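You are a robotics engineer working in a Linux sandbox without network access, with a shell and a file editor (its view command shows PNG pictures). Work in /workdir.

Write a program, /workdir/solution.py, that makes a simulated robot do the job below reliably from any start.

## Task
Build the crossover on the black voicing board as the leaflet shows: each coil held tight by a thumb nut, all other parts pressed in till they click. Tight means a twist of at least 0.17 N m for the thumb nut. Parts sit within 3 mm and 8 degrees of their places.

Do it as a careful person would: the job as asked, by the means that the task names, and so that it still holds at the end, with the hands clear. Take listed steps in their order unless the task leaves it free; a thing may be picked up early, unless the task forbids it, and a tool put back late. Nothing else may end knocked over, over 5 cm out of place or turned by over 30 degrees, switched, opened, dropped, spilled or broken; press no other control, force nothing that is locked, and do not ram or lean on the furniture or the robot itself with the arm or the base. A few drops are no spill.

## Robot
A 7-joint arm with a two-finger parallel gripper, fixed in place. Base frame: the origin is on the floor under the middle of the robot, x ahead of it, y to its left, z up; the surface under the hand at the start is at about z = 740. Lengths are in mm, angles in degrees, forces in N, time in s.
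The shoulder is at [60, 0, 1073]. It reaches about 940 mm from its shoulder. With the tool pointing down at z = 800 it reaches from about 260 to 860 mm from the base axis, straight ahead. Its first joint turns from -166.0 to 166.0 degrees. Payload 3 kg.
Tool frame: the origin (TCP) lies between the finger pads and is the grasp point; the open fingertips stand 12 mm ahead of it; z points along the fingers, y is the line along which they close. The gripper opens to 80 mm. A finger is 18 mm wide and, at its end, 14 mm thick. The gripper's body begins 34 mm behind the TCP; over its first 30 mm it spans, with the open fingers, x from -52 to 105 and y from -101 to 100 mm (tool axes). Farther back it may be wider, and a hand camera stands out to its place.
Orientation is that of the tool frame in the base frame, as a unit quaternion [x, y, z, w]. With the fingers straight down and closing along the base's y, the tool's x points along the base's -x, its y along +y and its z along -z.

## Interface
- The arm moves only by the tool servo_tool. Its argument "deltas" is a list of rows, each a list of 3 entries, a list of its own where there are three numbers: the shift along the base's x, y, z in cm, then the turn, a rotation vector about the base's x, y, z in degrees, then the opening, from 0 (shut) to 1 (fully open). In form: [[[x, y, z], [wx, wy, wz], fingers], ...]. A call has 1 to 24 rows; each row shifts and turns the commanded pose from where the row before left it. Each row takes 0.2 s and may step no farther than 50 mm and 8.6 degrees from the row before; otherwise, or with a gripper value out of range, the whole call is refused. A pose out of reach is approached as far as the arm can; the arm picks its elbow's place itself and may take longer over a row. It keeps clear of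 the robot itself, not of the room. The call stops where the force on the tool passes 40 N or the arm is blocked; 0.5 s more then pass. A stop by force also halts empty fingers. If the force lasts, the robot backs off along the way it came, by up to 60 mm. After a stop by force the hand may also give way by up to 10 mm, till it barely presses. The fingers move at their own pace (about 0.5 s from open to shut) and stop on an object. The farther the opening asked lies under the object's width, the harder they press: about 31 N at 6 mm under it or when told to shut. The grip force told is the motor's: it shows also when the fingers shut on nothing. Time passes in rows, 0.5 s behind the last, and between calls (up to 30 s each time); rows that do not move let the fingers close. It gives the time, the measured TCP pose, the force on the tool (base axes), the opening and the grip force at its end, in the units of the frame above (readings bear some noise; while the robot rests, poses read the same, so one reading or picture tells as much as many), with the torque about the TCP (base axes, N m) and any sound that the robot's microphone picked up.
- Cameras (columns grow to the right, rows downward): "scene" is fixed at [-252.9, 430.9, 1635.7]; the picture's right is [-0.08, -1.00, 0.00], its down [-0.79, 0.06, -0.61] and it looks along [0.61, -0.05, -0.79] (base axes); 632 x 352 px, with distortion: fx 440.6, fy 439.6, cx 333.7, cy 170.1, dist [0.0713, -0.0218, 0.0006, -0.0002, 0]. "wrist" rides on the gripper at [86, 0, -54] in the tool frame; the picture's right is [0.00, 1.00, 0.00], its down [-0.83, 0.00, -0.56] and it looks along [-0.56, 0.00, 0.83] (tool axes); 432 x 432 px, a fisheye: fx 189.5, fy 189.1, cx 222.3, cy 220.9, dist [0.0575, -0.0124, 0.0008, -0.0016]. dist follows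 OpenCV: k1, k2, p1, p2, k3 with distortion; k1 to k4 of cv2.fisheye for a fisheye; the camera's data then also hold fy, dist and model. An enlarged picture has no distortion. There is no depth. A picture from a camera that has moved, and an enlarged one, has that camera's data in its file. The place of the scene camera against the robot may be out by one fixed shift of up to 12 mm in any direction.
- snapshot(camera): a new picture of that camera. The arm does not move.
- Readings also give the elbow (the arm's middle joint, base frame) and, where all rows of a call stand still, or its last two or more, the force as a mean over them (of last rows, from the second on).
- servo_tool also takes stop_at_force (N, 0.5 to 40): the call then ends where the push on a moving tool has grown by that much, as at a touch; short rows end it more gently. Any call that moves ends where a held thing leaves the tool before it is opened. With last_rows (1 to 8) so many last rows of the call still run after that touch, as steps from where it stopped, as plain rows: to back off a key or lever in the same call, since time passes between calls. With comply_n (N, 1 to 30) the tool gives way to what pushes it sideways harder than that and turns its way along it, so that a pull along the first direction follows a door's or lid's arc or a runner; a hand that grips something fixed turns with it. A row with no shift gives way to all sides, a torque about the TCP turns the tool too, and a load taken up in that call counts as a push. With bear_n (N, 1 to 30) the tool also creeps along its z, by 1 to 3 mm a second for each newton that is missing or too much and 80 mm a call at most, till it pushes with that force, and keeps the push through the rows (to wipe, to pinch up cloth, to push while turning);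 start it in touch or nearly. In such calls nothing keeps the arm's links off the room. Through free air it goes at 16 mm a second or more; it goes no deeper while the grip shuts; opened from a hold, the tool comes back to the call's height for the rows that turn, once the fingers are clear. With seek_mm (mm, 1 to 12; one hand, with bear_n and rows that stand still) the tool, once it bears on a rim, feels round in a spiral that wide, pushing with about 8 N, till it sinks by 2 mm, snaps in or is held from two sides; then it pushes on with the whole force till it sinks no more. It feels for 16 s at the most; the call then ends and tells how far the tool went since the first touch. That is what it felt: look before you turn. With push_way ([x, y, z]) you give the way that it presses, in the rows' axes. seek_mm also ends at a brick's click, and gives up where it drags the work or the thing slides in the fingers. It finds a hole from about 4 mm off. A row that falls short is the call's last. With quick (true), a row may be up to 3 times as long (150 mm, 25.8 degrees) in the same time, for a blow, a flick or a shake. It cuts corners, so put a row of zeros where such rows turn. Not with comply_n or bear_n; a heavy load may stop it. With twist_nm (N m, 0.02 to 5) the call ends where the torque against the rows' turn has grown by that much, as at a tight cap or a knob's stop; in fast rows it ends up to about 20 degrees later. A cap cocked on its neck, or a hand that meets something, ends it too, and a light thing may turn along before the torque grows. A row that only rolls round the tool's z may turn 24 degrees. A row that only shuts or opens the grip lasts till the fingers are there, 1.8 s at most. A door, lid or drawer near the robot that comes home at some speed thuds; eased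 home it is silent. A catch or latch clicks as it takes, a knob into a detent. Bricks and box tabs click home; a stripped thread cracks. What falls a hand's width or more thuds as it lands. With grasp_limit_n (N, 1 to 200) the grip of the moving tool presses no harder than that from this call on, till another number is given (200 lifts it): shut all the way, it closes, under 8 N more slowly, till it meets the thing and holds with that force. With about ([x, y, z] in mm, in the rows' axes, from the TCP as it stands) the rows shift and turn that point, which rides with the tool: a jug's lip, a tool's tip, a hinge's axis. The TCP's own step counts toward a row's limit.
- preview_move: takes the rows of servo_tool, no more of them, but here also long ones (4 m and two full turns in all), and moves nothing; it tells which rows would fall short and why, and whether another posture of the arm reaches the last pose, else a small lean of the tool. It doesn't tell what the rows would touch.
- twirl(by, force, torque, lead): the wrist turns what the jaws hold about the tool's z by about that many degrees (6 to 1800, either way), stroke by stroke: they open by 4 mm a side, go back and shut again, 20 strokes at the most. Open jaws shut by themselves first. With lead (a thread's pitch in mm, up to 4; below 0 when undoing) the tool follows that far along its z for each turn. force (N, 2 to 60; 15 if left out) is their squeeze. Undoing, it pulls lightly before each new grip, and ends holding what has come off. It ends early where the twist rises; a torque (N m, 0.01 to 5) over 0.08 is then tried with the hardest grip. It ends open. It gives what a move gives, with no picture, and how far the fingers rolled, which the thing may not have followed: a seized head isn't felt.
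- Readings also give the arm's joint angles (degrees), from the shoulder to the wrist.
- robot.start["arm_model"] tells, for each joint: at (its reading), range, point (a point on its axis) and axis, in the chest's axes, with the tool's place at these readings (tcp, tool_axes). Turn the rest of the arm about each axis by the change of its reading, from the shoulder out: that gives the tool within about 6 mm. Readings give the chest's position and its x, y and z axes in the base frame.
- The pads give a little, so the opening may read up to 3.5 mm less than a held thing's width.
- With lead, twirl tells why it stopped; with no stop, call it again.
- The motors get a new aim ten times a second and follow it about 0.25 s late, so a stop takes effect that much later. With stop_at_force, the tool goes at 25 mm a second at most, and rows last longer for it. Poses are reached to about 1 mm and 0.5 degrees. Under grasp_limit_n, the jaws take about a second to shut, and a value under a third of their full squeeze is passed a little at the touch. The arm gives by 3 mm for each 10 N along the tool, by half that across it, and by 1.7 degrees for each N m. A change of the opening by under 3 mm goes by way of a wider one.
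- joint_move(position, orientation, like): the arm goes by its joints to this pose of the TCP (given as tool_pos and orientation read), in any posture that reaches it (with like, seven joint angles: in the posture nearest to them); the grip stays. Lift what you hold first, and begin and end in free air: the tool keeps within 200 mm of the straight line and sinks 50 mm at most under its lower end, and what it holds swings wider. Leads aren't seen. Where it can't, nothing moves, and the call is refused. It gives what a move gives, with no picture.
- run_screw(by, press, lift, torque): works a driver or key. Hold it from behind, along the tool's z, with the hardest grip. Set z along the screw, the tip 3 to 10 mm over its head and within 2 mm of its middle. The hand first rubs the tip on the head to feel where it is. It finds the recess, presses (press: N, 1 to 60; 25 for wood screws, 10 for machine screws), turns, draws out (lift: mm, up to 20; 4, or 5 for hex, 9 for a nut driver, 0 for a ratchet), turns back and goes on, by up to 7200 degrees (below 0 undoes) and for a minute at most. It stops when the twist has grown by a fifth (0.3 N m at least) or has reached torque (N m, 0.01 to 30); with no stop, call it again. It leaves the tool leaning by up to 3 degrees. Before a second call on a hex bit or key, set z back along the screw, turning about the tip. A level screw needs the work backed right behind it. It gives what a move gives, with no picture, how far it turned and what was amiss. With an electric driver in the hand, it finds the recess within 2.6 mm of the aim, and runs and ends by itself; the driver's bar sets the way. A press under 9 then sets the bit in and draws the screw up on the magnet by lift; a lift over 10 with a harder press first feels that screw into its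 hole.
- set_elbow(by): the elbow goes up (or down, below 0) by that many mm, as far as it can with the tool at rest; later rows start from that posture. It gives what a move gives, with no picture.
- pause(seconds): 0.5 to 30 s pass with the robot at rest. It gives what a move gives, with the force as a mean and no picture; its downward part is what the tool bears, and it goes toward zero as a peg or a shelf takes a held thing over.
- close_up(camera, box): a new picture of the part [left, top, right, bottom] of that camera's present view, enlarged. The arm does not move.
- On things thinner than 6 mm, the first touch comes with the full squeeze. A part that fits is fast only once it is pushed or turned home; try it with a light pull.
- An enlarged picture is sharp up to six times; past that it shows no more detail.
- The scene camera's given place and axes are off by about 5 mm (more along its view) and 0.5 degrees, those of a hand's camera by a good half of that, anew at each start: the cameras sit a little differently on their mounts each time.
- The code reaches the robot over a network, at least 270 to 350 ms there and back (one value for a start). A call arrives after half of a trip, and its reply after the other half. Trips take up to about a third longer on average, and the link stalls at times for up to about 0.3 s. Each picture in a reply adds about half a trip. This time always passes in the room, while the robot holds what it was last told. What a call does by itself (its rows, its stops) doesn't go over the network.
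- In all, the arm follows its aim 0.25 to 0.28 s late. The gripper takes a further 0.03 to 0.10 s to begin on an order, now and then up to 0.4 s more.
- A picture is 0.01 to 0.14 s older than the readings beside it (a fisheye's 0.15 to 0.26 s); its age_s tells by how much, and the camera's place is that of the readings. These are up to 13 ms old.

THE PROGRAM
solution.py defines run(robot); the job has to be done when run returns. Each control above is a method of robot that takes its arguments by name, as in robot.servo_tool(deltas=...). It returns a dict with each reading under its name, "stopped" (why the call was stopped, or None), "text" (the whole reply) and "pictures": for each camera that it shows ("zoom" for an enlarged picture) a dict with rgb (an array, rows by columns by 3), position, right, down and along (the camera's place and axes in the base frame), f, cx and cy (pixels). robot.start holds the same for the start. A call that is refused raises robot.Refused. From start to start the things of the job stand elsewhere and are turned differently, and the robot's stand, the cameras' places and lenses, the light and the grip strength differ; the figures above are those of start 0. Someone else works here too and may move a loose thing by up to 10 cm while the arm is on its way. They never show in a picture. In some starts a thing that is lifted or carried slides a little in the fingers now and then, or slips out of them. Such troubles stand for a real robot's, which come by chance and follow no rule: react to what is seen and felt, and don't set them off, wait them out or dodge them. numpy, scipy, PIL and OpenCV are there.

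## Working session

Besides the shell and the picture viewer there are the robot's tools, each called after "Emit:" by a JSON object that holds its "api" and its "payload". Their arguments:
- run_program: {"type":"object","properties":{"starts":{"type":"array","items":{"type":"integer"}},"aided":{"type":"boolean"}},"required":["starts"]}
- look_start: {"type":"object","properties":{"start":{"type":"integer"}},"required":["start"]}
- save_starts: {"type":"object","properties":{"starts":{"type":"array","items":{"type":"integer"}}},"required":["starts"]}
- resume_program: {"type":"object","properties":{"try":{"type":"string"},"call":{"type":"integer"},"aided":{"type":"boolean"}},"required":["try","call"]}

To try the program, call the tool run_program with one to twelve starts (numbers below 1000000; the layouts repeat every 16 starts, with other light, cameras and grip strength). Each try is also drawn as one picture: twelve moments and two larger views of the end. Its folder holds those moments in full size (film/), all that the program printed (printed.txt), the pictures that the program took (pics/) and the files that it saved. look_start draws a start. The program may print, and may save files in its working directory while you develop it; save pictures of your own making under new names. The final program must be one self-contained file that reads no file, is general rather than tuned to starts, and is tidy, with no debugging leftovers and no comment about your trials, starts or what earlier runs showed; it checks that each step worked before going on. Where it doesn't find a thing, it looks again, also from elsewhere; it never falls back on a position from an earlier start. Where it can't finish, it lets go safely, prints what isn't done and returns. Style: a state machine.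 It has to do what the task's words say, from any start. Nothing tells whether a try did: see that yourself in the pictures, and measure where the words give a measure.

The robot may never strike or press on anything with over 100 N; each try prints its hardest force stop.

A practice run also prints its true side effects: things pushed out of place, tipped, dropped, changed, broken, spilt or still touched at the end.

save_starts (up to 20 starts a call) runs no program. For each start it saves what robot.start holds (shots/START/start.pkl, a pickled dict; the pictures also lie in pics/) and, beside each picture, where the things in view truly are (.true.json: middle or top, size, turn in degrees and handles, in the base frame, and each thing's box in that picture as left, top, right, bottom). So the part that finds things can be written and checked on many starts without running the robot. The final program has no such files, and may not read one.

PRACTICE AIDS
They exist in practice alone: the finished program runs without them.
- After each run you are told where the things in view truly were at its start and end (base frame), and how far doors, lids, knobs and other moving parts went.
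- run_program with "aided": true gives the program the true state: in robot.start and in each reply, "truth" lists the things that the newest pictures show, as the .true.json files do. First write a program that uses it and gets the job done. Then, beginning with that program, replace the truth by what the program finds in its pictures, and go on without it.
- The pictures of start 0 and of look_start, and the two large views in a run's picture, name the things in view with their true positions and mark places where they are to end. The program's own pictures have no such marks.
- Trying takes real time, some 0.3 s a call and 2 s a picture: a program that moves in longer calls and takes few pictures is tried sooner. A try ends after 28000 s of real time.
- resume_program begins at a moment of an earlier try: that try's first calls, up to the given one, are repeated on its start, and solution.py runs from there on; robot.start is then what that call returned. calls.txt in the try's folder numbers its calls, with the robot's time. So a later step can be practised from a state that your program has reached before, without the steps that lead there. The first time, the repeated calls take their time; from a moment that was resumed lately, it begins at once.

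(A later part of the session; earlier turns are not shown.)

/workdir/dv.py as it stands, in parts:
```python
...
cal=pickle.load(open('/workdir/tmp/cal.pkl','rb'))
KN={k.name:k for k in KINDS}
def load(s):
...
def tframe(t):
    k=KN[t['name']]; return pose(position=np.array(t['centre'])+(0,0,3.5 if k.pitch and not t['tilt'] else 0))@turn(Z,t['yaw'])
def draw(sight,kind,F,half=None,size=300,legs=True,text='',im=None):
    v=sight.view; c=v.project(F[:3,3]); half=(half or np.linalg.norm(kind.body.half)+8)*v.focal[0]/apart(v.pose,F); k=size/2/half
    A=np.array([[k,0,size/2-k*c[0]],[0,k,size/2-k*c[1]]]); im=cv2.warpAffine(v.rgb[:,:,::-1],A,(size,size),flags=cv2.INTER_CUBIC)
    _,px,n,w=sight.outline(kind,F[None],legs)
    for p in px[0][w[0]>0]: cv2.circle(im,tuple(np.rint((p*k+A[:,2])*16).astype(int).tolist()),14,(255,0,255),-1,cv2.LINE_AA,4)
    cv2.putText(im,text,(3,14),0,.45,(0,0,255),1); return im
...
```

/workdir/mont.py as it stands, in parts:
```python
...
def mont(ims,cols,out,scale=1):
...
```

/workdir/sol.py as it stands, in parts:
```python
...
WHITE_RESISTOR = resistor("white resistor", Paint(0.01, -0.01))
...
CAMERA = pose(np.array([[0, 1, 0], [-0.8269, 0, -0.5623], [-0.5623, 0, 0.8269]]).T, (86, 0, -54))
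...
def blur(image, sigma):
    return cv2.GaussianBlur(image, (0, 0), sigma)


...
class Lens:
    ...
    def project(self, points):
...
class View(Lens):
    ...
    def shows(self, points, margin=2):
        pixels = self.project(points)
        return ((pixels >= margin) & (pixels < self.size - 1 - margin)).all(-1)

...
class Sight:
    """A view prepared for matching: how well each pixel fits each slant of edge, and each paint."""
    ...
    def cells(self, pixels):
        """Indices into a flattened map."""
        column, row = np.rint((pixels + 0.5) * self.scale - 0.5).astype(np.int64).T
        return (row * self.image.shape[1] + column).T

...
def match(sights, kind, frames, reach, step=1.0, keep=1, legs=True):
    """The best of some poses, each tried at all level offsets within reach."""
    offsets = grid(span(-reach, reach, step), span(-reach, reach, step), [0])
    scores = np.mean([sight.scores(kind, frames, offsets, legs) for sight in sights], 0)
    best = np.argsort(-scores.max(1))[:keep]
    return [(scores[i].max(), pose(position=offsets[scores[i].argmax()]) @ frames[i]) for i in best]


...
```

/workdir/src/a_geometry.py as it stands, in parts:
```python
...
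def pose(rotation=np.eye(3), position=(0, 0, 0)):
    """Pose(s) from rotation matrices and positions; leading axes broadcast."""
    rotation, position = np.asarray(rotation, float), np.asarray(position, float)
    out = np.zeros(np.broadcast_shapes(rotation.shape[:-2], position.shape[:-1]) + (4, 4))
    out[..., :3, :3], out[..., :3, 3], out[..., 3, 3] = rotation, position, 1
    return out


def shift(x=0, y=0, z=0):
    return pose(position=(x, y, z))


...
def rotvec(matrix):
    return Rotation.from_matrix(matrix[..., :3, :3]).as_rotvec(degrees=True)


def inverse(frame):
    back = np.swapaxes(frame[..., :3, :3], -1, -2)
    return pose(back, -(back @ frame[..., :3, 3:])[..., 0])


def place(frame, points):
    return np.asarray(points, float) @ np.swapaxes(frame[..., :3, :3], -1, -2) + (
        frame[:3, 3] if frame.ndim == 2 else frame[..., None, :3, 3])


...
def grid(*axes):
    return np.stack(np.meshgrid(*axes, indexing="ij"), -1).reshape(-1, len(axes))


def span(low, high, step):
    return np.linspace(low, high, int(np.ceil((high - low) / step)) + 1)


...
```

```bash
cd /workdir; cat dv.py t_survey.py t_close.py build.py mont.py; cat collect.py
```

```text
import sol,pickle,numpy as np,cv2,time,sys
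from sol import *
from mont import mont
np.set_printoptions(precision=2,suppress=True,linewidth=170)
cal=pickle.load(open('/workdir/tmp/cal.pkl','rb'))
KN={k.name:k for k in KINDS}
def load(s):
    d=pickle.load(open(f'/workdir/runs/012_start{s}/data.pkl','rb')); B,M=cal[s]; allp=[]
    for x in d['data']:
        v=x['view']=View(x['pic']); v.pose=v.given@M; v.rgb=x['pic']['rgb']
        if x['tag']=='survey':
            P=place(B,grid(span(-450,-180,5),span(-220,130,5),[-18])); allp.append(sample(v.image,v.project(P[v.shows(P)])))
    T=np.concatenate(allp); cast=np.median(T,0)
    for x in d['data']:
        x['view'].image-=cast*(0,1,1)
    return d,B
def tframe(t):
    k=KN[t['name']]; return pose(position=np.array(t['centre'])+(0,0,3.5 if k.pitch and not t['tilt'] else 0))@turn(Z,t['yaw'])
def draw(sight,kind,F,half=None,size=300,legs=True,text='',im=None):
    v=sight.view; c=v.project(F[:3,3]); half=(half or np.linalg.norm(kind.body.half)+8)*v.focal[0]/apart(v.pose,F); k=size/2/half
    A=np.array([[k,0,size/2-k*c[0]],[0,k,size/2-k*c[1]]]); im=cv2.warpAffine(v.rgb[:,:,::-1],A,(size,size),flags=cv2.INTER_CUBIC)
    _,px,n,w=sight.outline(kind,F[None],legs)
    for p in px[0][w[0]>0]: cv2.circle(im,tuple(np.rint((p*k+A[:,2])*16).astype(int).tolist()),14,(255,0,255),-1,cv2.LINE_AA,4)
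    cv2.putText(im,text,(3,14),0,.45,(0,0,255),1); return im
def blocker(bench,r):
    back=inverse(pose(Rotation.from_quat(r['orientation']).as_matrix(),r['tool_pos'])); sol_=finger_solids(r['gripper_width'])+list(HAND_BODY[:1])
    return lambda p,e: bench.hides(p,e)|np.any([s.hides(place(back,p),place(back,e),0.5) for s in sol_],0)
from dv import *
ims=[]; TP={}; FP={}
for s in map(int,sys.argv[1:]):
    d,B=load(s); xs=[x for x in d['data'] if x['tag'] in('survey','tray')]; views=[x['view'] for x in xs]
    t0=time.time(); L,r=find_leaflet(views[1:6:2],B@shift(z=-18)); t1=time.time()
    Lb=inverse(B)@L; bench=Bench(B); bench.leaflet=L; bench.rebuild(); tiles=bench.tiles()
    u=place(bench.back,tiles); tiles=tiles[u[:,2]<-1]
    found=[]
    for x in xs:
        v=x['view']; si=Sight(v,np.array([*v.pose[:2,3],740]),blocker(bench,x['r']))
        for k in KINDS:
            found+=[(sc,k,F,si) for sc,F in spot(si,k,rest_turns(k,[Z,Y] if k is ROUND_CAPACITOR else [Z]),tiles,0.17) if bench.allows(k,F)]
    keep=[]
    for sc,k,F,si in sorted(found,key=lambda f:-f[0]):
        if all(Part(k,F).gap(Part(kk,G))>2 or apart(F,G)>k.body.half.min()+kk.body.half.min() for _,kk,G,_ in keep if apart(F,G)<60): keep.append((sc,k,F,si))
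    things=[t for t in d['things'] if 'round' not in t['name']]+list(d['rounds'].values()); hit=set(); fp=[]
    for sc,k,F,si in keep:
        j=[i for i,t in enumerate(things) if t['name']==k.name and np.linalg.norm(F[:2,3]-t['centre'][:2])<12]
        if j and j[0] not in hit: hit.add(j[0]); TP.setdefault(k.name,[]).append(sc)
        else: FP.setdefault(k.name,[]).append(sc); fp.append(k); ims.append((sc,draw(si,k,F,size=190,legs=False,text=f'{s} {k.name[:9]} {sc:.2f}')))
    print(s,round(r,2),Lb[:2,3],heading(Lb[:3,0]).round(1),round(t1-t0,1),round(time.time()-t1,1),'miss',[t['name'] for i,t in enumerate(things) if i not in hit],'fp',len(fp))
for n in TP: print(f'{n:18}',np.sort(TP[n])[:4],np.median(TP[n]).round(2),np.sort(FP.get(n,[]))[::-1][:4])
mont([i for _,i in sorted(ims,key=lambda a:-a[0])[:50]],10,'tmp/a.png')
from dv import *
S={}; ims={}
for s in range(20,32):
    d,B=load(s)
    for x in d['data']:
        t=x['tag']
        if not isinstance(t,dict) or 'round' in t['name']: continue
        k=KN[t['name']]; T=tframe(t); v=x['view']
        if np.linalg.norm(v.project(T[:3,3])-216)>80: continue
        t0=time.time(); si=Sight(v,T[:3,3]); floor=755 if k.pitch else 740
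        sc,F=match([si],k,resting(k,rest_turns(k,[Z]),np.array([*T[:2,3]+(5,-4),floor]),False),15,legs=False)[0]
        F=refine([si],k,F,(3,3,0,0,0,8*(not k.spins)),legs=False); r=rating([si],k,F,False)
        e=F[:3,3]-T[:3,3]; along=unit((T[:3,3]-v.pose[:3,3])*(1,1,0))
        S.setdefault(k.name,[]).append([sc,r,np.linalg.norm(e[:2]),e@along,0 if k.spins else (heading(F[:3,0])-t['yaw']+90)%180-90,time.time()-t0])
        ims.setdefault(k.name,[]).append((r,draw(si,k,F,legs=False,size=380,text=f'{s} {r:.2f} {e[:2]}')))
for n,a in S.items(): print(f'{n:17}',len(a),*np.percentile(a,[0,50,100],axis=0).T)
mont([sorted(a,key=lambda x:x[0])[int(sys.argv[1])][1] for a in ims.values()],5,'tmp/a.png')
import glob,sys
s=''.join(open(f).read() for f in sorted(glob.glob('/workdir/src/[a-y]_*.py')))
open('/workdir/sol.py','w').write(s)
if len(sys.argv)>1:
    open('/workdir/solution.py','w').write(s+''.join(open('/workdir/'+f).read() for f in sys.argv[1:] if f!='final'))
import cv2,sys,numpy as np
def mont(ims,cols,out,scale=1):
    ims=[cv2.imread(x) if isinstance(x,str) else x for x in ims]
    if scale!=1: ims=[cv2.resize(i,None,fx=scale,fy=scale,interpolation=cv2.INTER_AREA if scale<1 else cv2.INTER_CUBIC) for i in ims]
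    h=max(i.shape[0] for i in ims); w=max(i.shape[1] for i in ims)
    rows=(len(ims)+cols-1)//cols
    M=np.zeros((h*rows,w*cols,3),np.uint8)
    for k,i in enumerate(ims):
        if i.ndim==2: i=np.dstack([i]*3)
        M[k//cols*h:k//cols*h+i.shape[0],k%cols*w:k%cols*w+i.shape[1]]=i
    cv2.imwrite(out,M)
if __name__=='__main__':
    mont(sys.argv[3:],int(sys.argv[1]),'/workdir/tmp/a.png',float(sys.argv[2]))
import numpy as np, cv2, time
from scipy.spatial.transform import Rotation as Rot
CAM=np.array([86.,0,-54])
def Rdown(yaw):
    return Rot.from_euler('z',yaw,degrees=True)*Rot.from_quat([0,1,0,0])
class Arm:
    def __init__(s,robot):
        s.robot=robot; s.r=robot.start; s.open=1.0
    @property
    def p(s): return np.array(s.r['tool_pos'],float)
    @property
    def R(s): return Rot.from_quat(s.r['orientation'])
    def rows(s,p,R,step=45,turn=8):
        d=np.array(p,float)-s.p; w=(R*s.R.inv()).as_rotvec(degrees=True)
        n=int(max(1,np.ceil(np.linalg.norm(d)/step),np.ceil(np.linalg.norm(w)/turn)))
        return [[list(d/n/10),list(w/n),s.open]]*n
    def go(s,p,R,**k):
        rows=s.rows(p,R)
        for i in range(0,len(rows),24):
            t=time.time()
            s.r=s.robot.servo_tool(deltas=rows[i:i+24],**k)
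            print('real',time.time()-t)
        return s.r
    def campose(s,target,along,dist):
        along=np.array(along,float); along/=np.linalg.norm(along)
        right=np.cross(along,[0,0,1.]); right/=np.linalg.norm(right)
        return along,right
def pix(pic,P):
    d=np.array(P,float)-pic['position']
    x,y,z=d@pic['right'],d@pic['down'],d@pic['along']
    if pic.get('model')=='fisheye':
        r=np.hypot(x,y); th=np.arctan2(r,z); k=pic['dist']
        td=th*(1+k[0]*th**2+k[1]*th**4+k[2]*th**6+k[3]*th**8)
        return np.array([pic['cx']+pic['f']*td*x/r,pic['cy']+pic['fy']*td*y/r])
    return np.array([pic['cx']+pic['f']*x/z,pic['cy']+pic['f']*y/z])
ALONG=np.array([-0.5623,0,0.8269]); DOWN=np.array([-0.8269,0,-0.5623]); RIGHT=np.array([0,1.,0])
INTR=dict(f=189.5,fy=189.1,cx=222.3,cy=220.9,dist=[0.0575,-0.0124,0.0008,-0.0016],model='fisheye')
def wcam(a):
    R=a.R
    return dict(INTR,position=a.p+R.apply(CAM),right=R.apply(RIGHT),down=R.apply(DOWN),along=R.apply(ALONG))
def zoom(a,P,half):
    c=pix(wcam(a),P)
    return a.robot.close_up(camera='wrist',box=[float(c[0]-half),float(c[1]-half),float(c[0]+half),float(c[1]+half)])['pictures']['zoom']
def aim(a,P,yaw,tilt,dist):
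    R=Rdown(yaw)*Rot.from_euler('y',tilt,degrees=True)
    p=np.array(P,float)-R.apply(ALONG)*dist-R.apply(CAM)
    a.go(p,R); a.r=a.robot.pause(seconds=0.5)
import sys,pickle
np.set_printoptions(precision=2,suppress=True,linewidth=170)
BOARD=np.array([360.95,381.89,757.94]); BY=-44.86
def onb(u,v,z=0): return BOARD+Rot.from_euler('z',BY,degrees=True).apply([u,v,z])
def show(a,tag,p=None,R=None):
    r=a.r
    extra={k:v for k,v in r.items() if k not in('text','pictures','truth','tool_pos','orientation','contact_force','ft_torque','gripper_width','grasp_force','joint angles','elbow','chest position','chest axes','time_s',"joints allow a turn about the tool's z of") and v is not None}
    print(tag,r['time_s'],a.p if p is None else a.p-p,'' if R is None else (a.R*R.inv()).as_rotvec(degrees=True),'F',r['contact_force'],'T',r['ft_torque'],'w',r['gripper_width'],r['grasp_force'],extra)
def move(a,p,R,still=0,step=45,**k):
    rows=a.rows(p,R,step)+[[[0,0,0],[0,0,0],a.open]]*still
    for i in range(0,len(rows),24): a.r=a.robot.servo_tool(deltas=rows[i:i+24],**k)
def rel(a,d,n=1,still=0,**k):
    a.r=a.robot.servo_tool(deltas=[[list(np.array(d)/10/n),[0,0,0],a.open]]*n+[[[0,0,0],[0,0,0],a.open]]*still,**k)
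def grip(a,w,**k):
    a.open=w/80; rel(a,[0,0,0],**k)
def sync(a): a.cp=a.p; a.cR=a.R
def mv(a,p,R=None,still=2,step=45,**k):
    R=a.cR if R is None else R
    d=np.array(p,float)-a.cp; w=(R*a.cR.inv()).as_rotvec(degrees=True)
    n=int(max(1,np.ceil(np.linalg.norm(d)/step),np.ceil(np.linalg.norm(w)/8)))
    rows=[[list(d/n/10),list(w/n),a.open]]*n+[[[0,0,0],[0,0,0],a.open]]*still
    for i in range(0,len(rows),24): a.r=a.robot.servo_tool(deltas=rows[i:i+24],**k)
    a.cp=np.array(p,float); a.cR=R
    if a.r['stopped']: a.cp=a.p; 
def fine(a,p,R):
    mv(a,p,R)
    for i in range(3):
        e=p-a.p; w=(R*a.R.inv()).as_rotvec(degrees=True)
        if abs(e).max()<.6 and abs(w).max()<.45: break
        show(a,' corr',p,R)
        a.cp=a.cp-e*(abs(e)>.6); a.cR=Rot.from_rotvec(-w*(abs(w)>.45),degrees=True)*a.cR
        mv(a,p,R)
def s2(a,tag,p):
    r=a.r; print(tag,a.p-p,r.get('mean force',r['contact_force']),r['ft_torque'],r['gripper_width'],r.get('heard',''),(r['stopped'] or '')[:60])
def pick(a,P,yaw,w):
    R=Rdown(yaw); P=np.array(P,float); a.open=min(1,w/80)
    mv(a,[P[0],P[1],860],R); fine(a,P+[0,0,25],R); mv(a,P,step=10,stop_at_force=8); grip(a,0); s2(a,'grip',P); zoom(a,a.p,60); mv(a,[P[0],P[1],860])
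def put(a,P,yaw,h,w,fmax=25):
    R=Rdown(yaw); mv(a,[P[0],P[1],860],R); fine(a,P+[0,0,h],R); s2(a,'over',P)
    mv(a,P-[0,0,1],step=2,still=0,stop_at_force=4); s2(a,'touch',P)
    for i in range(16):
        mv(a,a.cp-[0,0,2]); s2(a,'push',P)
        if a.r['contact_force'][2]>fmax: break
    zoom(a,a.p,60)
    if w: grip(a,w); mv(a,[P[0],P[1],860])
def truth(a,name):
    print([(t['centre'],t['yaw'],t['tilt'],t['foot_top_z']) for t in a.robot.snapshot(camera='wrist')['truth'] if name in t['name']])
def template(res,yaw):
    n=int(420/res)|1; g=(np.arange(n)-n//2)*res; X,Y=np.meshgrid(g,-g); a=np.radians(yaw)
    U=X*np.cos(a)+Y*np.sin(a); V=-X*np.sin(a)+Y*np.cos(a)
    T=np.where((abs(U)<160)&(abs(V)<100),0.,0.5)
    for u,v,w,h in ((-75,-6,22,11),(-8,-6,17,9),(50,-6,14,8),(122,62,12,9),(122,2,12,9)): T[(abs(U-u)<w)&(abs(V-v)<h)]=1.2
    for u,r in ((-108,30),(-25,25),(45,20)): T[abs(np.hypot(U-u,V-60)-r)<res/2]=0.5
    T[(abs(U)<68)&(abs(V+91)<4)]=0.5
    T=cv2.GaussianBlur(T,(0,0),1)-cv2.GaussianBlur(T,(0,0),20/res)
    M=(abs(U)<172)&(abs(V)<112)
    return ((T-T[M].mean())*M).astype(np.float32),M.astype(np.float32)
def find(pic):
    res=4; c=[350,0,760]; W,H=1300,1900
    im=np.log(rectify(pic,c,0,W,H,res).astype(np.float32).mean(2)+15)
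    im=cv2.GaussianBlur(im,(0,0),1)-cv2.GaussianBlur(im,(0,0),20/res); im=np.clip(im,-.5,.5)
    out=[]
    for yaw in range(0,360,3):
        T,M=template(res,yaw)
        s=cv2.filter2D(im,-1,T)/np.sqrt(cv2.filter2D(im*im,-1,M)+5)/np.linalg.norm(T)
        y,x=np.unravel_index(s.argmax(),s.shape)
        out.append((s[y,x],c[0]+(x+.5)*res-W/2,c[1]+H/2-(y+.5)*res,(yaw+180)%360-180))
    b=max(out); second=max(o[0] for o in out if abs((o[3]-b[3]+180)%360-180)>20)
    return np.round(b,2),round(second,2)
def project(pic,P):
    d=np.asarray(P,float)-pic['position']
    x,y,z=d@pic['right'],d@pic['down'],d@pic['along']
    m=pic.get('model')
    if m=='fisheye':
        r=np.hypot(x,y)+1e-9; th=np.arctan2(r,z); k=pic['dist']
        s=th*(1+k[0]*th**2+k[1]*th**4+k[2]*th**6+k[3]*th**8)/r
        u,v=x*s,y*s
    else:
        u,v=x/z,y/z
        if m=='radial':
            k=pic['dist']; r2=u*u+v*v; g=1+k[0]*r2+k[1]*r2**2
            u,v=u*g+2*k[2]*u*v+k[3]*(r2+2*u*u), v*g+k[2]*(r2+2*v*v)+2*k[3]*u*v
    return np.stack([pic['cx']+pic['f']*u,pic['cy']+pic.get('fy',pic['f'])*v],-1)
def rectify(pic,c,yaw,w,h,res):
    u=(np.arange(int(w/res))+.5)*res-w/2; v=h/2-(np.arange(int(h/res))+.5)*res
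    U,V=np.meshgrid(u,v); a=np.radians(yaw)
    P=np.stack([c[0]+U*np.cos(a)-V*np.sin(a),c[1]+U*np.sin(a)+V*np.cos(a),np.full(U.shape,c[2])],-1)
    q=project(pic,P).astype(np.float32)
    return cv2.remap(pic['rgb'],q[...,0],q[...,1],cv2.INTER_CUBIC)

def reach(p,R):
    z=R.apply([0,0,1.]); d=np.array(p)-207*z-[60,0,1073]; e=d-(d@z)*z
    return np.linalg.norm(d-88*e/np.linalg.norm(e))
def run(robot):
    sys.stdout=open('log.txt','w',buffering=1)
    a=Arm(robot); sync(a); data=[]
    things=robot.start['truth']
    b,_=find(robot.start['pictures']['scene']); RB=Rot.from_euler('z',b[3],degrees=True); B=np.array([b[1],b[2],758.]); Y=b[3]+90
    print(robot.start['arm_model']['point'][0],robot.start['chest position'])
    def shot(P,half,tag):
        c=pix(wcam(a),P)
        r=robot.close_up(camera='wrist',box=[float(c[0]-half),float(c[1]-half),float(c[0]+half),float(c[1]+half)])
        data.append(dict(tag=tag,pic=r['pictures']['zoom'],r={k:v for k,v in a.r.items() if k not in('pictures','truth')},truth=r.get('truth')))
        return r['truth']
    def go(p,R):
        mv(a,p,R)
        if np.linalg.norm(a.p-p)>5: print('short',p,a.p,a.r['text'][-300:]); sync(a)
    def look(P,yaw,tilt,dist):
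        for t in np.arange(tilt,-30,-5):
            R=Rdown(yaw)*Rot.from_euler('y',t,degrees=True); p=np.array(P,float)-R.apply(ALONG)*dist-R.apply(CAM)
            if reach(p,R)<695: break
        go(p,R)
    def view(P,h,off):
        az=np.degrees(np.arctan2(P[1],P[0]-60)); R=Rdown(az); e=np.array([np.cos(np.radians(az)),np.sin(np.radians(az)),0])
        for o in range(off,60,2):
            p=P-e*h*np.tan(np.radians(o))+[0,0,h]-R.apply(CAM)
            if reach(p,R)<695: break
        for k in range(100):
            if np.hypot(p[0]-60,p[1])>300: break
            p=p+e*3
        go(p,R)
    for yaw,tilt,dist in ((-80,10,300),(0,25,300),(0,-5,300),(90,0,300),(170,-5,330)):
        look(B,Y+yaw,tilt,dist)
        for u in (-70,70): shot(B+RB.apply([u,0,0]),65,'cal')
    look(B,Y+80,0,380)
    rounds={}
    for u in (-330,0,330):
        view(B+RB.apply([u,40,-18]),400,14)
        for v in (-90,130):
            for t in shot(B+RB.apply([u,v,-18]),75,'survey'):
                if 'round' in t['name']: rounds[tuple(t['centre'])]=t
    P=B+RB.apply([270,20,0]); view(P,260,12)
    for t in shot(P,70,'tray'):
        if 'round' in t['name']: rounds[tuple(t['centre'])]=t
    P=B+RB.apply([330,-60,0]); look(P,Y,0,200)
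    for t in shot(P,100,'tray2'):
        if 'round' in t['name']: rounds[tuple(t['centre'])]=t
    print(b,[(t['centre'],t['yaw'],t['tilt']) for t in rounds.values()])
    rng=np.random.default_rng(int(b[1]))
    for t in [t for t in things if 'round' not in t['name']]+list(rounds.values())[-2:]:
        P=np.array(t['centre']); az=np.degrees(np.arctan2(P[1],P[0]-60))
        yaw=az+rng.uniform(-70,70)*(np.hypot(P[0]-60,P[1])<760)
        look(P+rng.normal(0,2,3),yaw,0,190); shot(P,50,t)
    pickle.dump(dict(board=b,data=data,things=things,rounds=rounds,start=robot.start),open('data.pkl','wb'))
    print(robot.preview_move(deltas=[[[0,0,10],[0,0,0],1],[[90,0,0],[0,0,0],1]]))
    print(robot.preview_move(deltas=[[[0,0,10],[0,0,0],1],[[0,0,0],[0,0,-170],1],[[0,0,0],[0,0,-100],1]])['text'])
    print(robot.preview_move(deltas=[[[0,0,10],[0,0,0],1]])['text'])
```

View /workdir/start0/pics/000_scene.png

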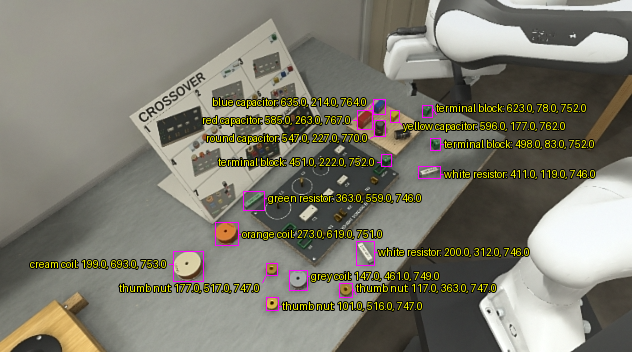

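```bash
cd /workdir; kill -- -$(cat /tmp/bash_jobs.1000/8da6552b5c1b/pid); sleep 1; export OPENBLAS_NUM_THREADS=1 OMP_NUM_THREADS=1; python3 build.py; timeout 400 python3 -u -m cProfile -s cumtime t_survey.py 20 2>&1 | head -60
```

```text
20 1.22 [-85.15 205.89] -0.2 3.3 38.8 miss [] fp 13
thumb nut          [0.76 0.76 0.79] 0.76 []
orange coil        [0.77] 0.77 []
red capacitor      [0.77] 0.77 []
cream coil         [0.73] 0.73 [0.6  0.21]
blue capacitor     [0.68] 0.68 []
yellow capacitor   [0.66] 0.66 []
terminal block     [0.55 0.6  0.64] 0.6 []
grey coil          [0.55] 0.55 [0.21 0.19]
round capacitor    [0.48] 0.48 [0.52]
green resistor     [0.47] 0.47 [0.52 0.2 ]
white resistor     [0.26 0.32] 0.29 [0.25 0.2  0.19 0.18]
         4868911 function calls (4852656 primitive calls) in 43.107 seconds

   Ordered by: cumulative time

   ncalls  tottime  percall  cumtime  percall filename:lineno(function)
    516/1    0.008    0.000   43.108   43.108 {built-in method builtins.exec}
        1    0.004    0.004   43.108   43.108 t_survey.py:1(<module>)
     3178    0.143    0.000   39.195    0.012 sol.py:580(match)
     3421    2.765    0.001   37.858    0.011 sol.py:552(scores)
       77    0.125    0.002   37.703    0.490 sol.py:634(spot)
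     9552    0.142    0.000   21.035    0.002 sol.py:538(visible)
    90196    1.747    0.000   14.973    0.000 sol.py:124(hides)
     8814    0.213    0.000   14.322    0.002 dv.py:27(<lambda>)
     3446    0.281    0.000   13.713    0.004 sol.py:544(outline)
    90238    5.195    0.000   13.448    0.000 sol.py:114(crossing)
   314284    9.751    0.000    9.751    0.000 {method 'reduce' of 'numpy.ufunc' objects}
     9527    4.677    0.000    8.328    0.001 sol.py:557(sums)
     9552    0.069    0.000    4.235    0.000 sol.py:228(hides)
    81072    0.104    0.000    3.971    0.000 {method 'max' of 'numpy.ndarray' objects}
    81072    0.054    0.000    3.866    0.000 _methods.py:41(_amax)
    75075    0.069    0.000    3.723    0.000 {method 'min' of 'numpy.ndarray' objects}
    75075    0.039    0.000    3.654    0.000 _methods.py:45(_amin)
   173951    3.025    0.000    3.611    0.000 sol.py:50(place)
    74000    3.375    0.000    3.375    0.000 {method 'take' of 'numpy.ndarray' objects}
        1    0.003    0.003    3.321    3.321 sol.py:648(find_leaflet)
    33004    2.428    0.000    2.428    0.000 sol.py:393(project)
     8814    0.035    0.000    2.224    0.000 sol.py:739(hides)
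       71    0.004    0.000    1.993    0.028 __init__.py:1(<module>)
    67830    0.182    0.000    1.513    0.000 fromnumeric.py:2338(sum)
     9635    0.293    0.000    1.509    0.000 sol.py:416(shows)
    70930    0.215    0.000    1.334    0.000 fromnumeric.py:69(_wrapreduction)
     3446    0.129    0.000    1.035    0.000 sol.py:218(outline)
    30642    0.324    0.000    0.917    0.000 _linalg.py:2623(norm)
    21866    0.258    0.000    0.866    0.000 sol.py:45(inverse)
     1967    0.152    0.000    0.820    0.000 sol.py:134(flanks)
    17806    0.237    0.000    0.815    0.000 sol.py:65(unit)
    630/1    0.004    0.000    0.760    0.760 <frozen importlib._bootstrap>:1349(_find_and_load)
    628/1    0.003    0.000    0.760    0.760 <frozen importlib._bootstrap>:1304(_find_and_load_unlocked)
    601/1    0.003    0.000    0.760    0.760 <frozen importlib._bootstrap>:911(_load_unlocked)
    491/1    0.002    0.000    0.760    0.760 <frozen importlib._bootstrap_external>:1017(exec_module)
   1477/3    0.007    0.000    0.760    0.253 <frozen importlib._bootstrap>:480(_call_with_frames_removed)
        1    0.000    0.000    0.759    0.759 dv.py:1(<module>)
     6183    0.416    0.000    0.751    0.000 sol.py:521(paint)
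        1    0.000    0.000    0.740    0.740 sol.py:1(<module>)
    31648    0.303    0.000    0.721    0.000 sol.py:20(pose)
     3338    0.047    0.000    0.584    0.000 sol.py:90(grid)
   195817    0.142    0.000    0.524    0.000 fromnumeric.py:577(swapaxes)
    13025    0.427    0.000    0.490    0.000 sol.py:533(cells)
```

View /workdir/tmp/a.png

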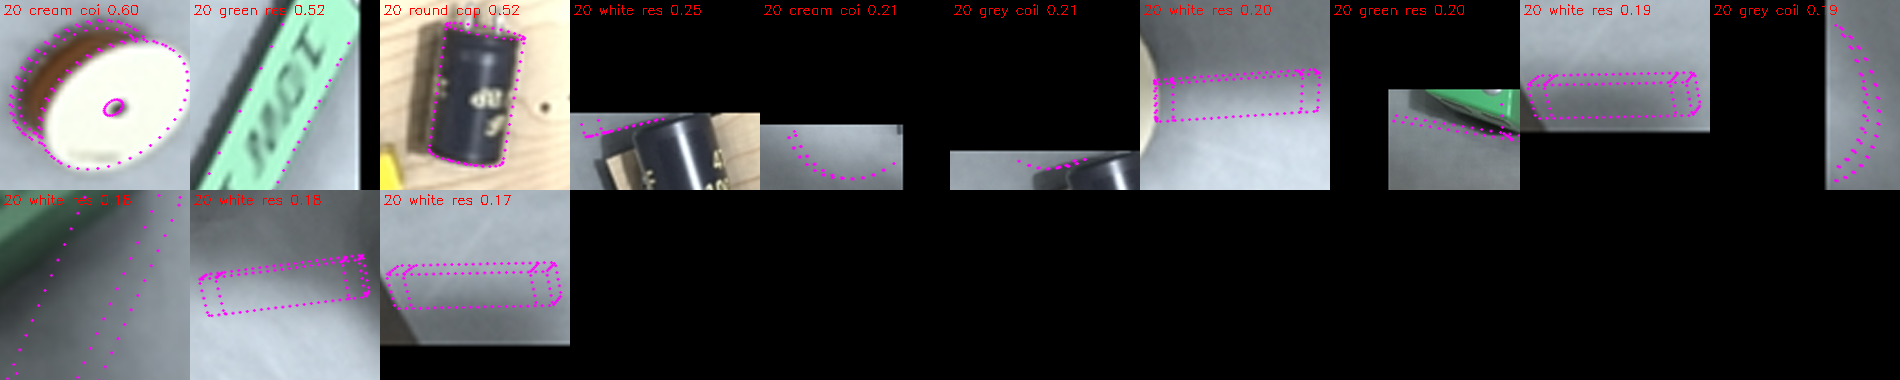

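```bash
cd /workdir; cat > /tmp/q.py <<'E'
import sys; sys.path.insert(0,'/workdir')
from dv import *
d,B=load(20)
for x in d['data'][:3]+d['data'][10:14]+d['data'][18:20]:
    r=x['r']; T=pose(Rotation.from_quat(r['orientation']).as_matrix(),r['tool_pos']); v=x['view']
    E=inverse(T@CAMERA)@v.given
    print(x['tag'] if isinstance(x['tag'],str) else 'c',E[:3,3],rotvec(E),v.focal,v.middle,v.size,r['joint angles'])
print(d['start']['arm_model']['range']); print({k:v for k,v in d['start']['pictures']['wrist'].items() if k!='rgb'})
print(list(d['start'].keys()))
print(cal[20][1])
E
python3 /tmp/q.py; grep -h -i "twirl\|rolled" -r runs/01[5-9]*/log.txt runs/01[5-9]*/printed.txt 2>/dev/null | cut -c1-420 | head -12
```

```text
cal [-0.35 -0.41  0.17] [ 0.03  0.04 -0.01] [547.9 547.9] [182.8 366.6] [432 432] [31.4, 1.3, -9.5, 134.9, 14.5, 42.9, 91.4]
cal [-0.35 -0.37  0.08] [ 0.03  0.04 -0.01] [558. 558.] [237.7  93.9] [432 432] [31.4, 1.3, -9.5, 134.9, 14.5, 42.9, 91.4]
cal [-0.08 -0.36  0.26] [-0.02  0.08 -0.02] [547.9 547.9] [ 65.  214.7] [432 432] [23.6, 13.7, -8.1, 113.9, 8.3, 76.8, 11.7]
survey [-0.09 -0.2   0.06] [-0.03  0.11  0.04] [285.5 285.5] [ 88.5 485.6] [432 432] [44.2, 26.8, -0.6, 78.9, 0.1, 74.3, -0.1]
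survey [-0.16 -0.26  0.03] [-0.04  0.1   0.03] [453.5 453.5] [299.7 336.3] [432 432] [44.2, 26.8, -0.6, 78.9, 0.1, 74.3, -0.1]
survey [-0.46 -0.47  0.27] [-0.06  0.08  0.03] [166.3 166.3] [ 74.9 356. ] [432 432] [29.0, -4.9, -11.4, 121.9, -1.3, 62.8, 0.8]
survey [-0.39 -0.36  0.34] [-0.05  0.08  0.03] [470.9 470.9] [249.7 310.7] [432 432] [29.0, -4.9, -11.4, 121.9, -1.3, 62.8, 0.8]
c [-0.3  -0.24  0.05] [-0.11  0.03 -0.04] [781.9 781.9] [239.2 224.9] [432 432] [45.0, 31.8, -2.0, 106.9, 1.8, 41.2, 1.0]
c [-0.44 -0.68 -0.07] [-0.04  0.1  -0.06] [785.6 785.6] [214.6 203.4] [432 432] [37.9, 35.6, -10.0, 102.0, 8.4, 43.2, 9.1]
[[-164.0, 164.0], [-99.0, 99.0], [-164.0, 164.0], [6.0, 174.0], [-164.0, 164.0], [-33.0, 179.0], [-209.0, 119.0]]
{'position': array([ 303.7,  372.6, 1114.9]), 'right': array([0., 1., 0.]), 'down': array([ 0.83, -0.  ,  0.56]), 'along': array([ 0.56,  0.  , -0.83]), 'f': 189.5, 'cx': 222.3, 'cy': 220.9, 'fy': 189.1, 'dist': array([ 0.06, -0.01,  0.  , -0.  ]), 'model': 'fisheye', 'age_s': 0.235}
['stopped', 'text', 'time_s', 'tool_pos', 'orientation', 'contact_force', 'ft_torque', 'gripper_width', 'grasp_force', 'joint angles', 'elbow', 'chest position', 'chest axes', 'truth', 'pictures', 'arm_model']
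[[ 1.   -0.   -0.   -2.31]
 [ 0.    1.   -0.    1.05]
 [ 0.    0.    1.   -1.85]
 [ 0.    0.    0.    1.  ]]
twirl 126.0 [384.9 441.4 797.4]  F [-0.1, 0.2, -0.6] T [0.02, 0.01, -0.03] w 38.7 0.1 {'mean force': [-0.06, 0.03, -0.38], 'fingers rolled': 720.0, 'strokes': 6}
twirl 176.5 [385.3 441.7 796.1]  F [0.6, 0.5, 0.9] T [-0.01, 0.01, 0.01] w 37.8 0.1 {'mean force': [-0.02, 0.27, 0.0], 'fingers rolled': 720.0, 'strokes': 6}
twirl 227.4 [386.1 442.6 793.6]  F [0.1, 0.2, 0.4] T [0.04, 0.01, 0.03] w 38.2 0.2 {'mean force': [0.11, 0.01, -0.13], 'fingers rolled': 720.0, 'strokes': 6}
twirl 244.4 [386.6 442.9 793.6]  F [0.5, -0.2, 0.1] T [0.0, 0.03, 0.01] w 38.4 0.1 {'stopped': 'the twist at the wrist rose to the torque asked for', 'mean force': [-0.04, 0.15, -0.08], 'fingers rolled': 61.0, 'strokes': 2}
fingers rolled: 61.0
```

```bash
cd /workdir; cat > /tmp/q.py <<'E'
import sys; sys.path.insert(0,'/workdir')
from dv import *
ims=[]
for s in range(20,32):
    d,B=load(s); out=[]
    for t in d['things']:
        if 'resistor' not in t['name']: continue
        T=tframe(t); best=None
        for x in d['data']:
            if x['tag']!='survey': continue
            v=x['view']
            if not v.shows(place(T,WHITE_RESISTOR.hull),10).all(): continue
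            si=Sight(v,T[:3,3]); sc,F=match([si],KN[t['name']],T[None],2,0.5)[0]
            L=si.image[...,0]
            top=cv2.morphologyEx(blur(L,1),cv2.MORPH_TOPHAT,np.ones((31,31),np.uint8))
            bh=cv2.dilate(cv2.morphologyEx(blur(L,.6),cv2.MORPH_BLACKHAT,np.ones((7,7),np.uint8)),np.ones((5,5),np.uint8))
            P=place(F,grid(span(-20,20,2),[-4,4],[6])); Q=place(F,grid(span(-14,14,2),[0],[6]))
            out.append(f"{t['name'][0]} {np.median(top.take(si.cells(v.project(P)))):.2f}/{np.percentile(bh.take(si.cells(v.project(Q))),40):.2f}")
            if t['name'][0]=='w' and best is None: best=1; ims.append(draw(si,WHITE_RESISTOR,F@shift(z=0),size=200,text=str(s)))
    print(s,' | '.join(out))
mont(ims,8,'tmp/a.png')
E
python3 /tmp/q.py
```

```text
20 w 0.23/0.16 | w 0.23/0.13 | g 0.29/0.29 | w 0.24/0.18
21 w 0.20/0.14 | w 0.59/0.22 | g 0.14/0.28 | w 0.47/0.19
22 w 0.49/0.25 | g 0.22/0.26 | w 0.29/0.17
23 w 0.36/0.30 | g 0.18/0.24 | w 0.55/0.31
24 w 0.35/0.19 | w 0.62/0.39
25 w 0.68/0.27 | w 0.26/0.09 | g 0.17/0.19 | w 0.47/0.19
26 w 0.32/0.14 | g 0.25/0.28 | w 0.26/0.06
27 w 0.57/0.37 | g 0.19/0.37 | w 0.99/0.54 | w 0.48/0.43
28 w 0.23/0.12 | g 0.12/0.22 | w 0.88/0.46 | w 0.50/0.33
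29 w 0.29/0.20 | g 0.16/0.25 | w 0.65/0.26 | w 0.28/0.08
30 w 0.22/0.11 | g 0.13/0.24 | w 0.18/0.14
31 w 0.22/0.07 | g 0.09/0.28 | w 0.12/0.11
```

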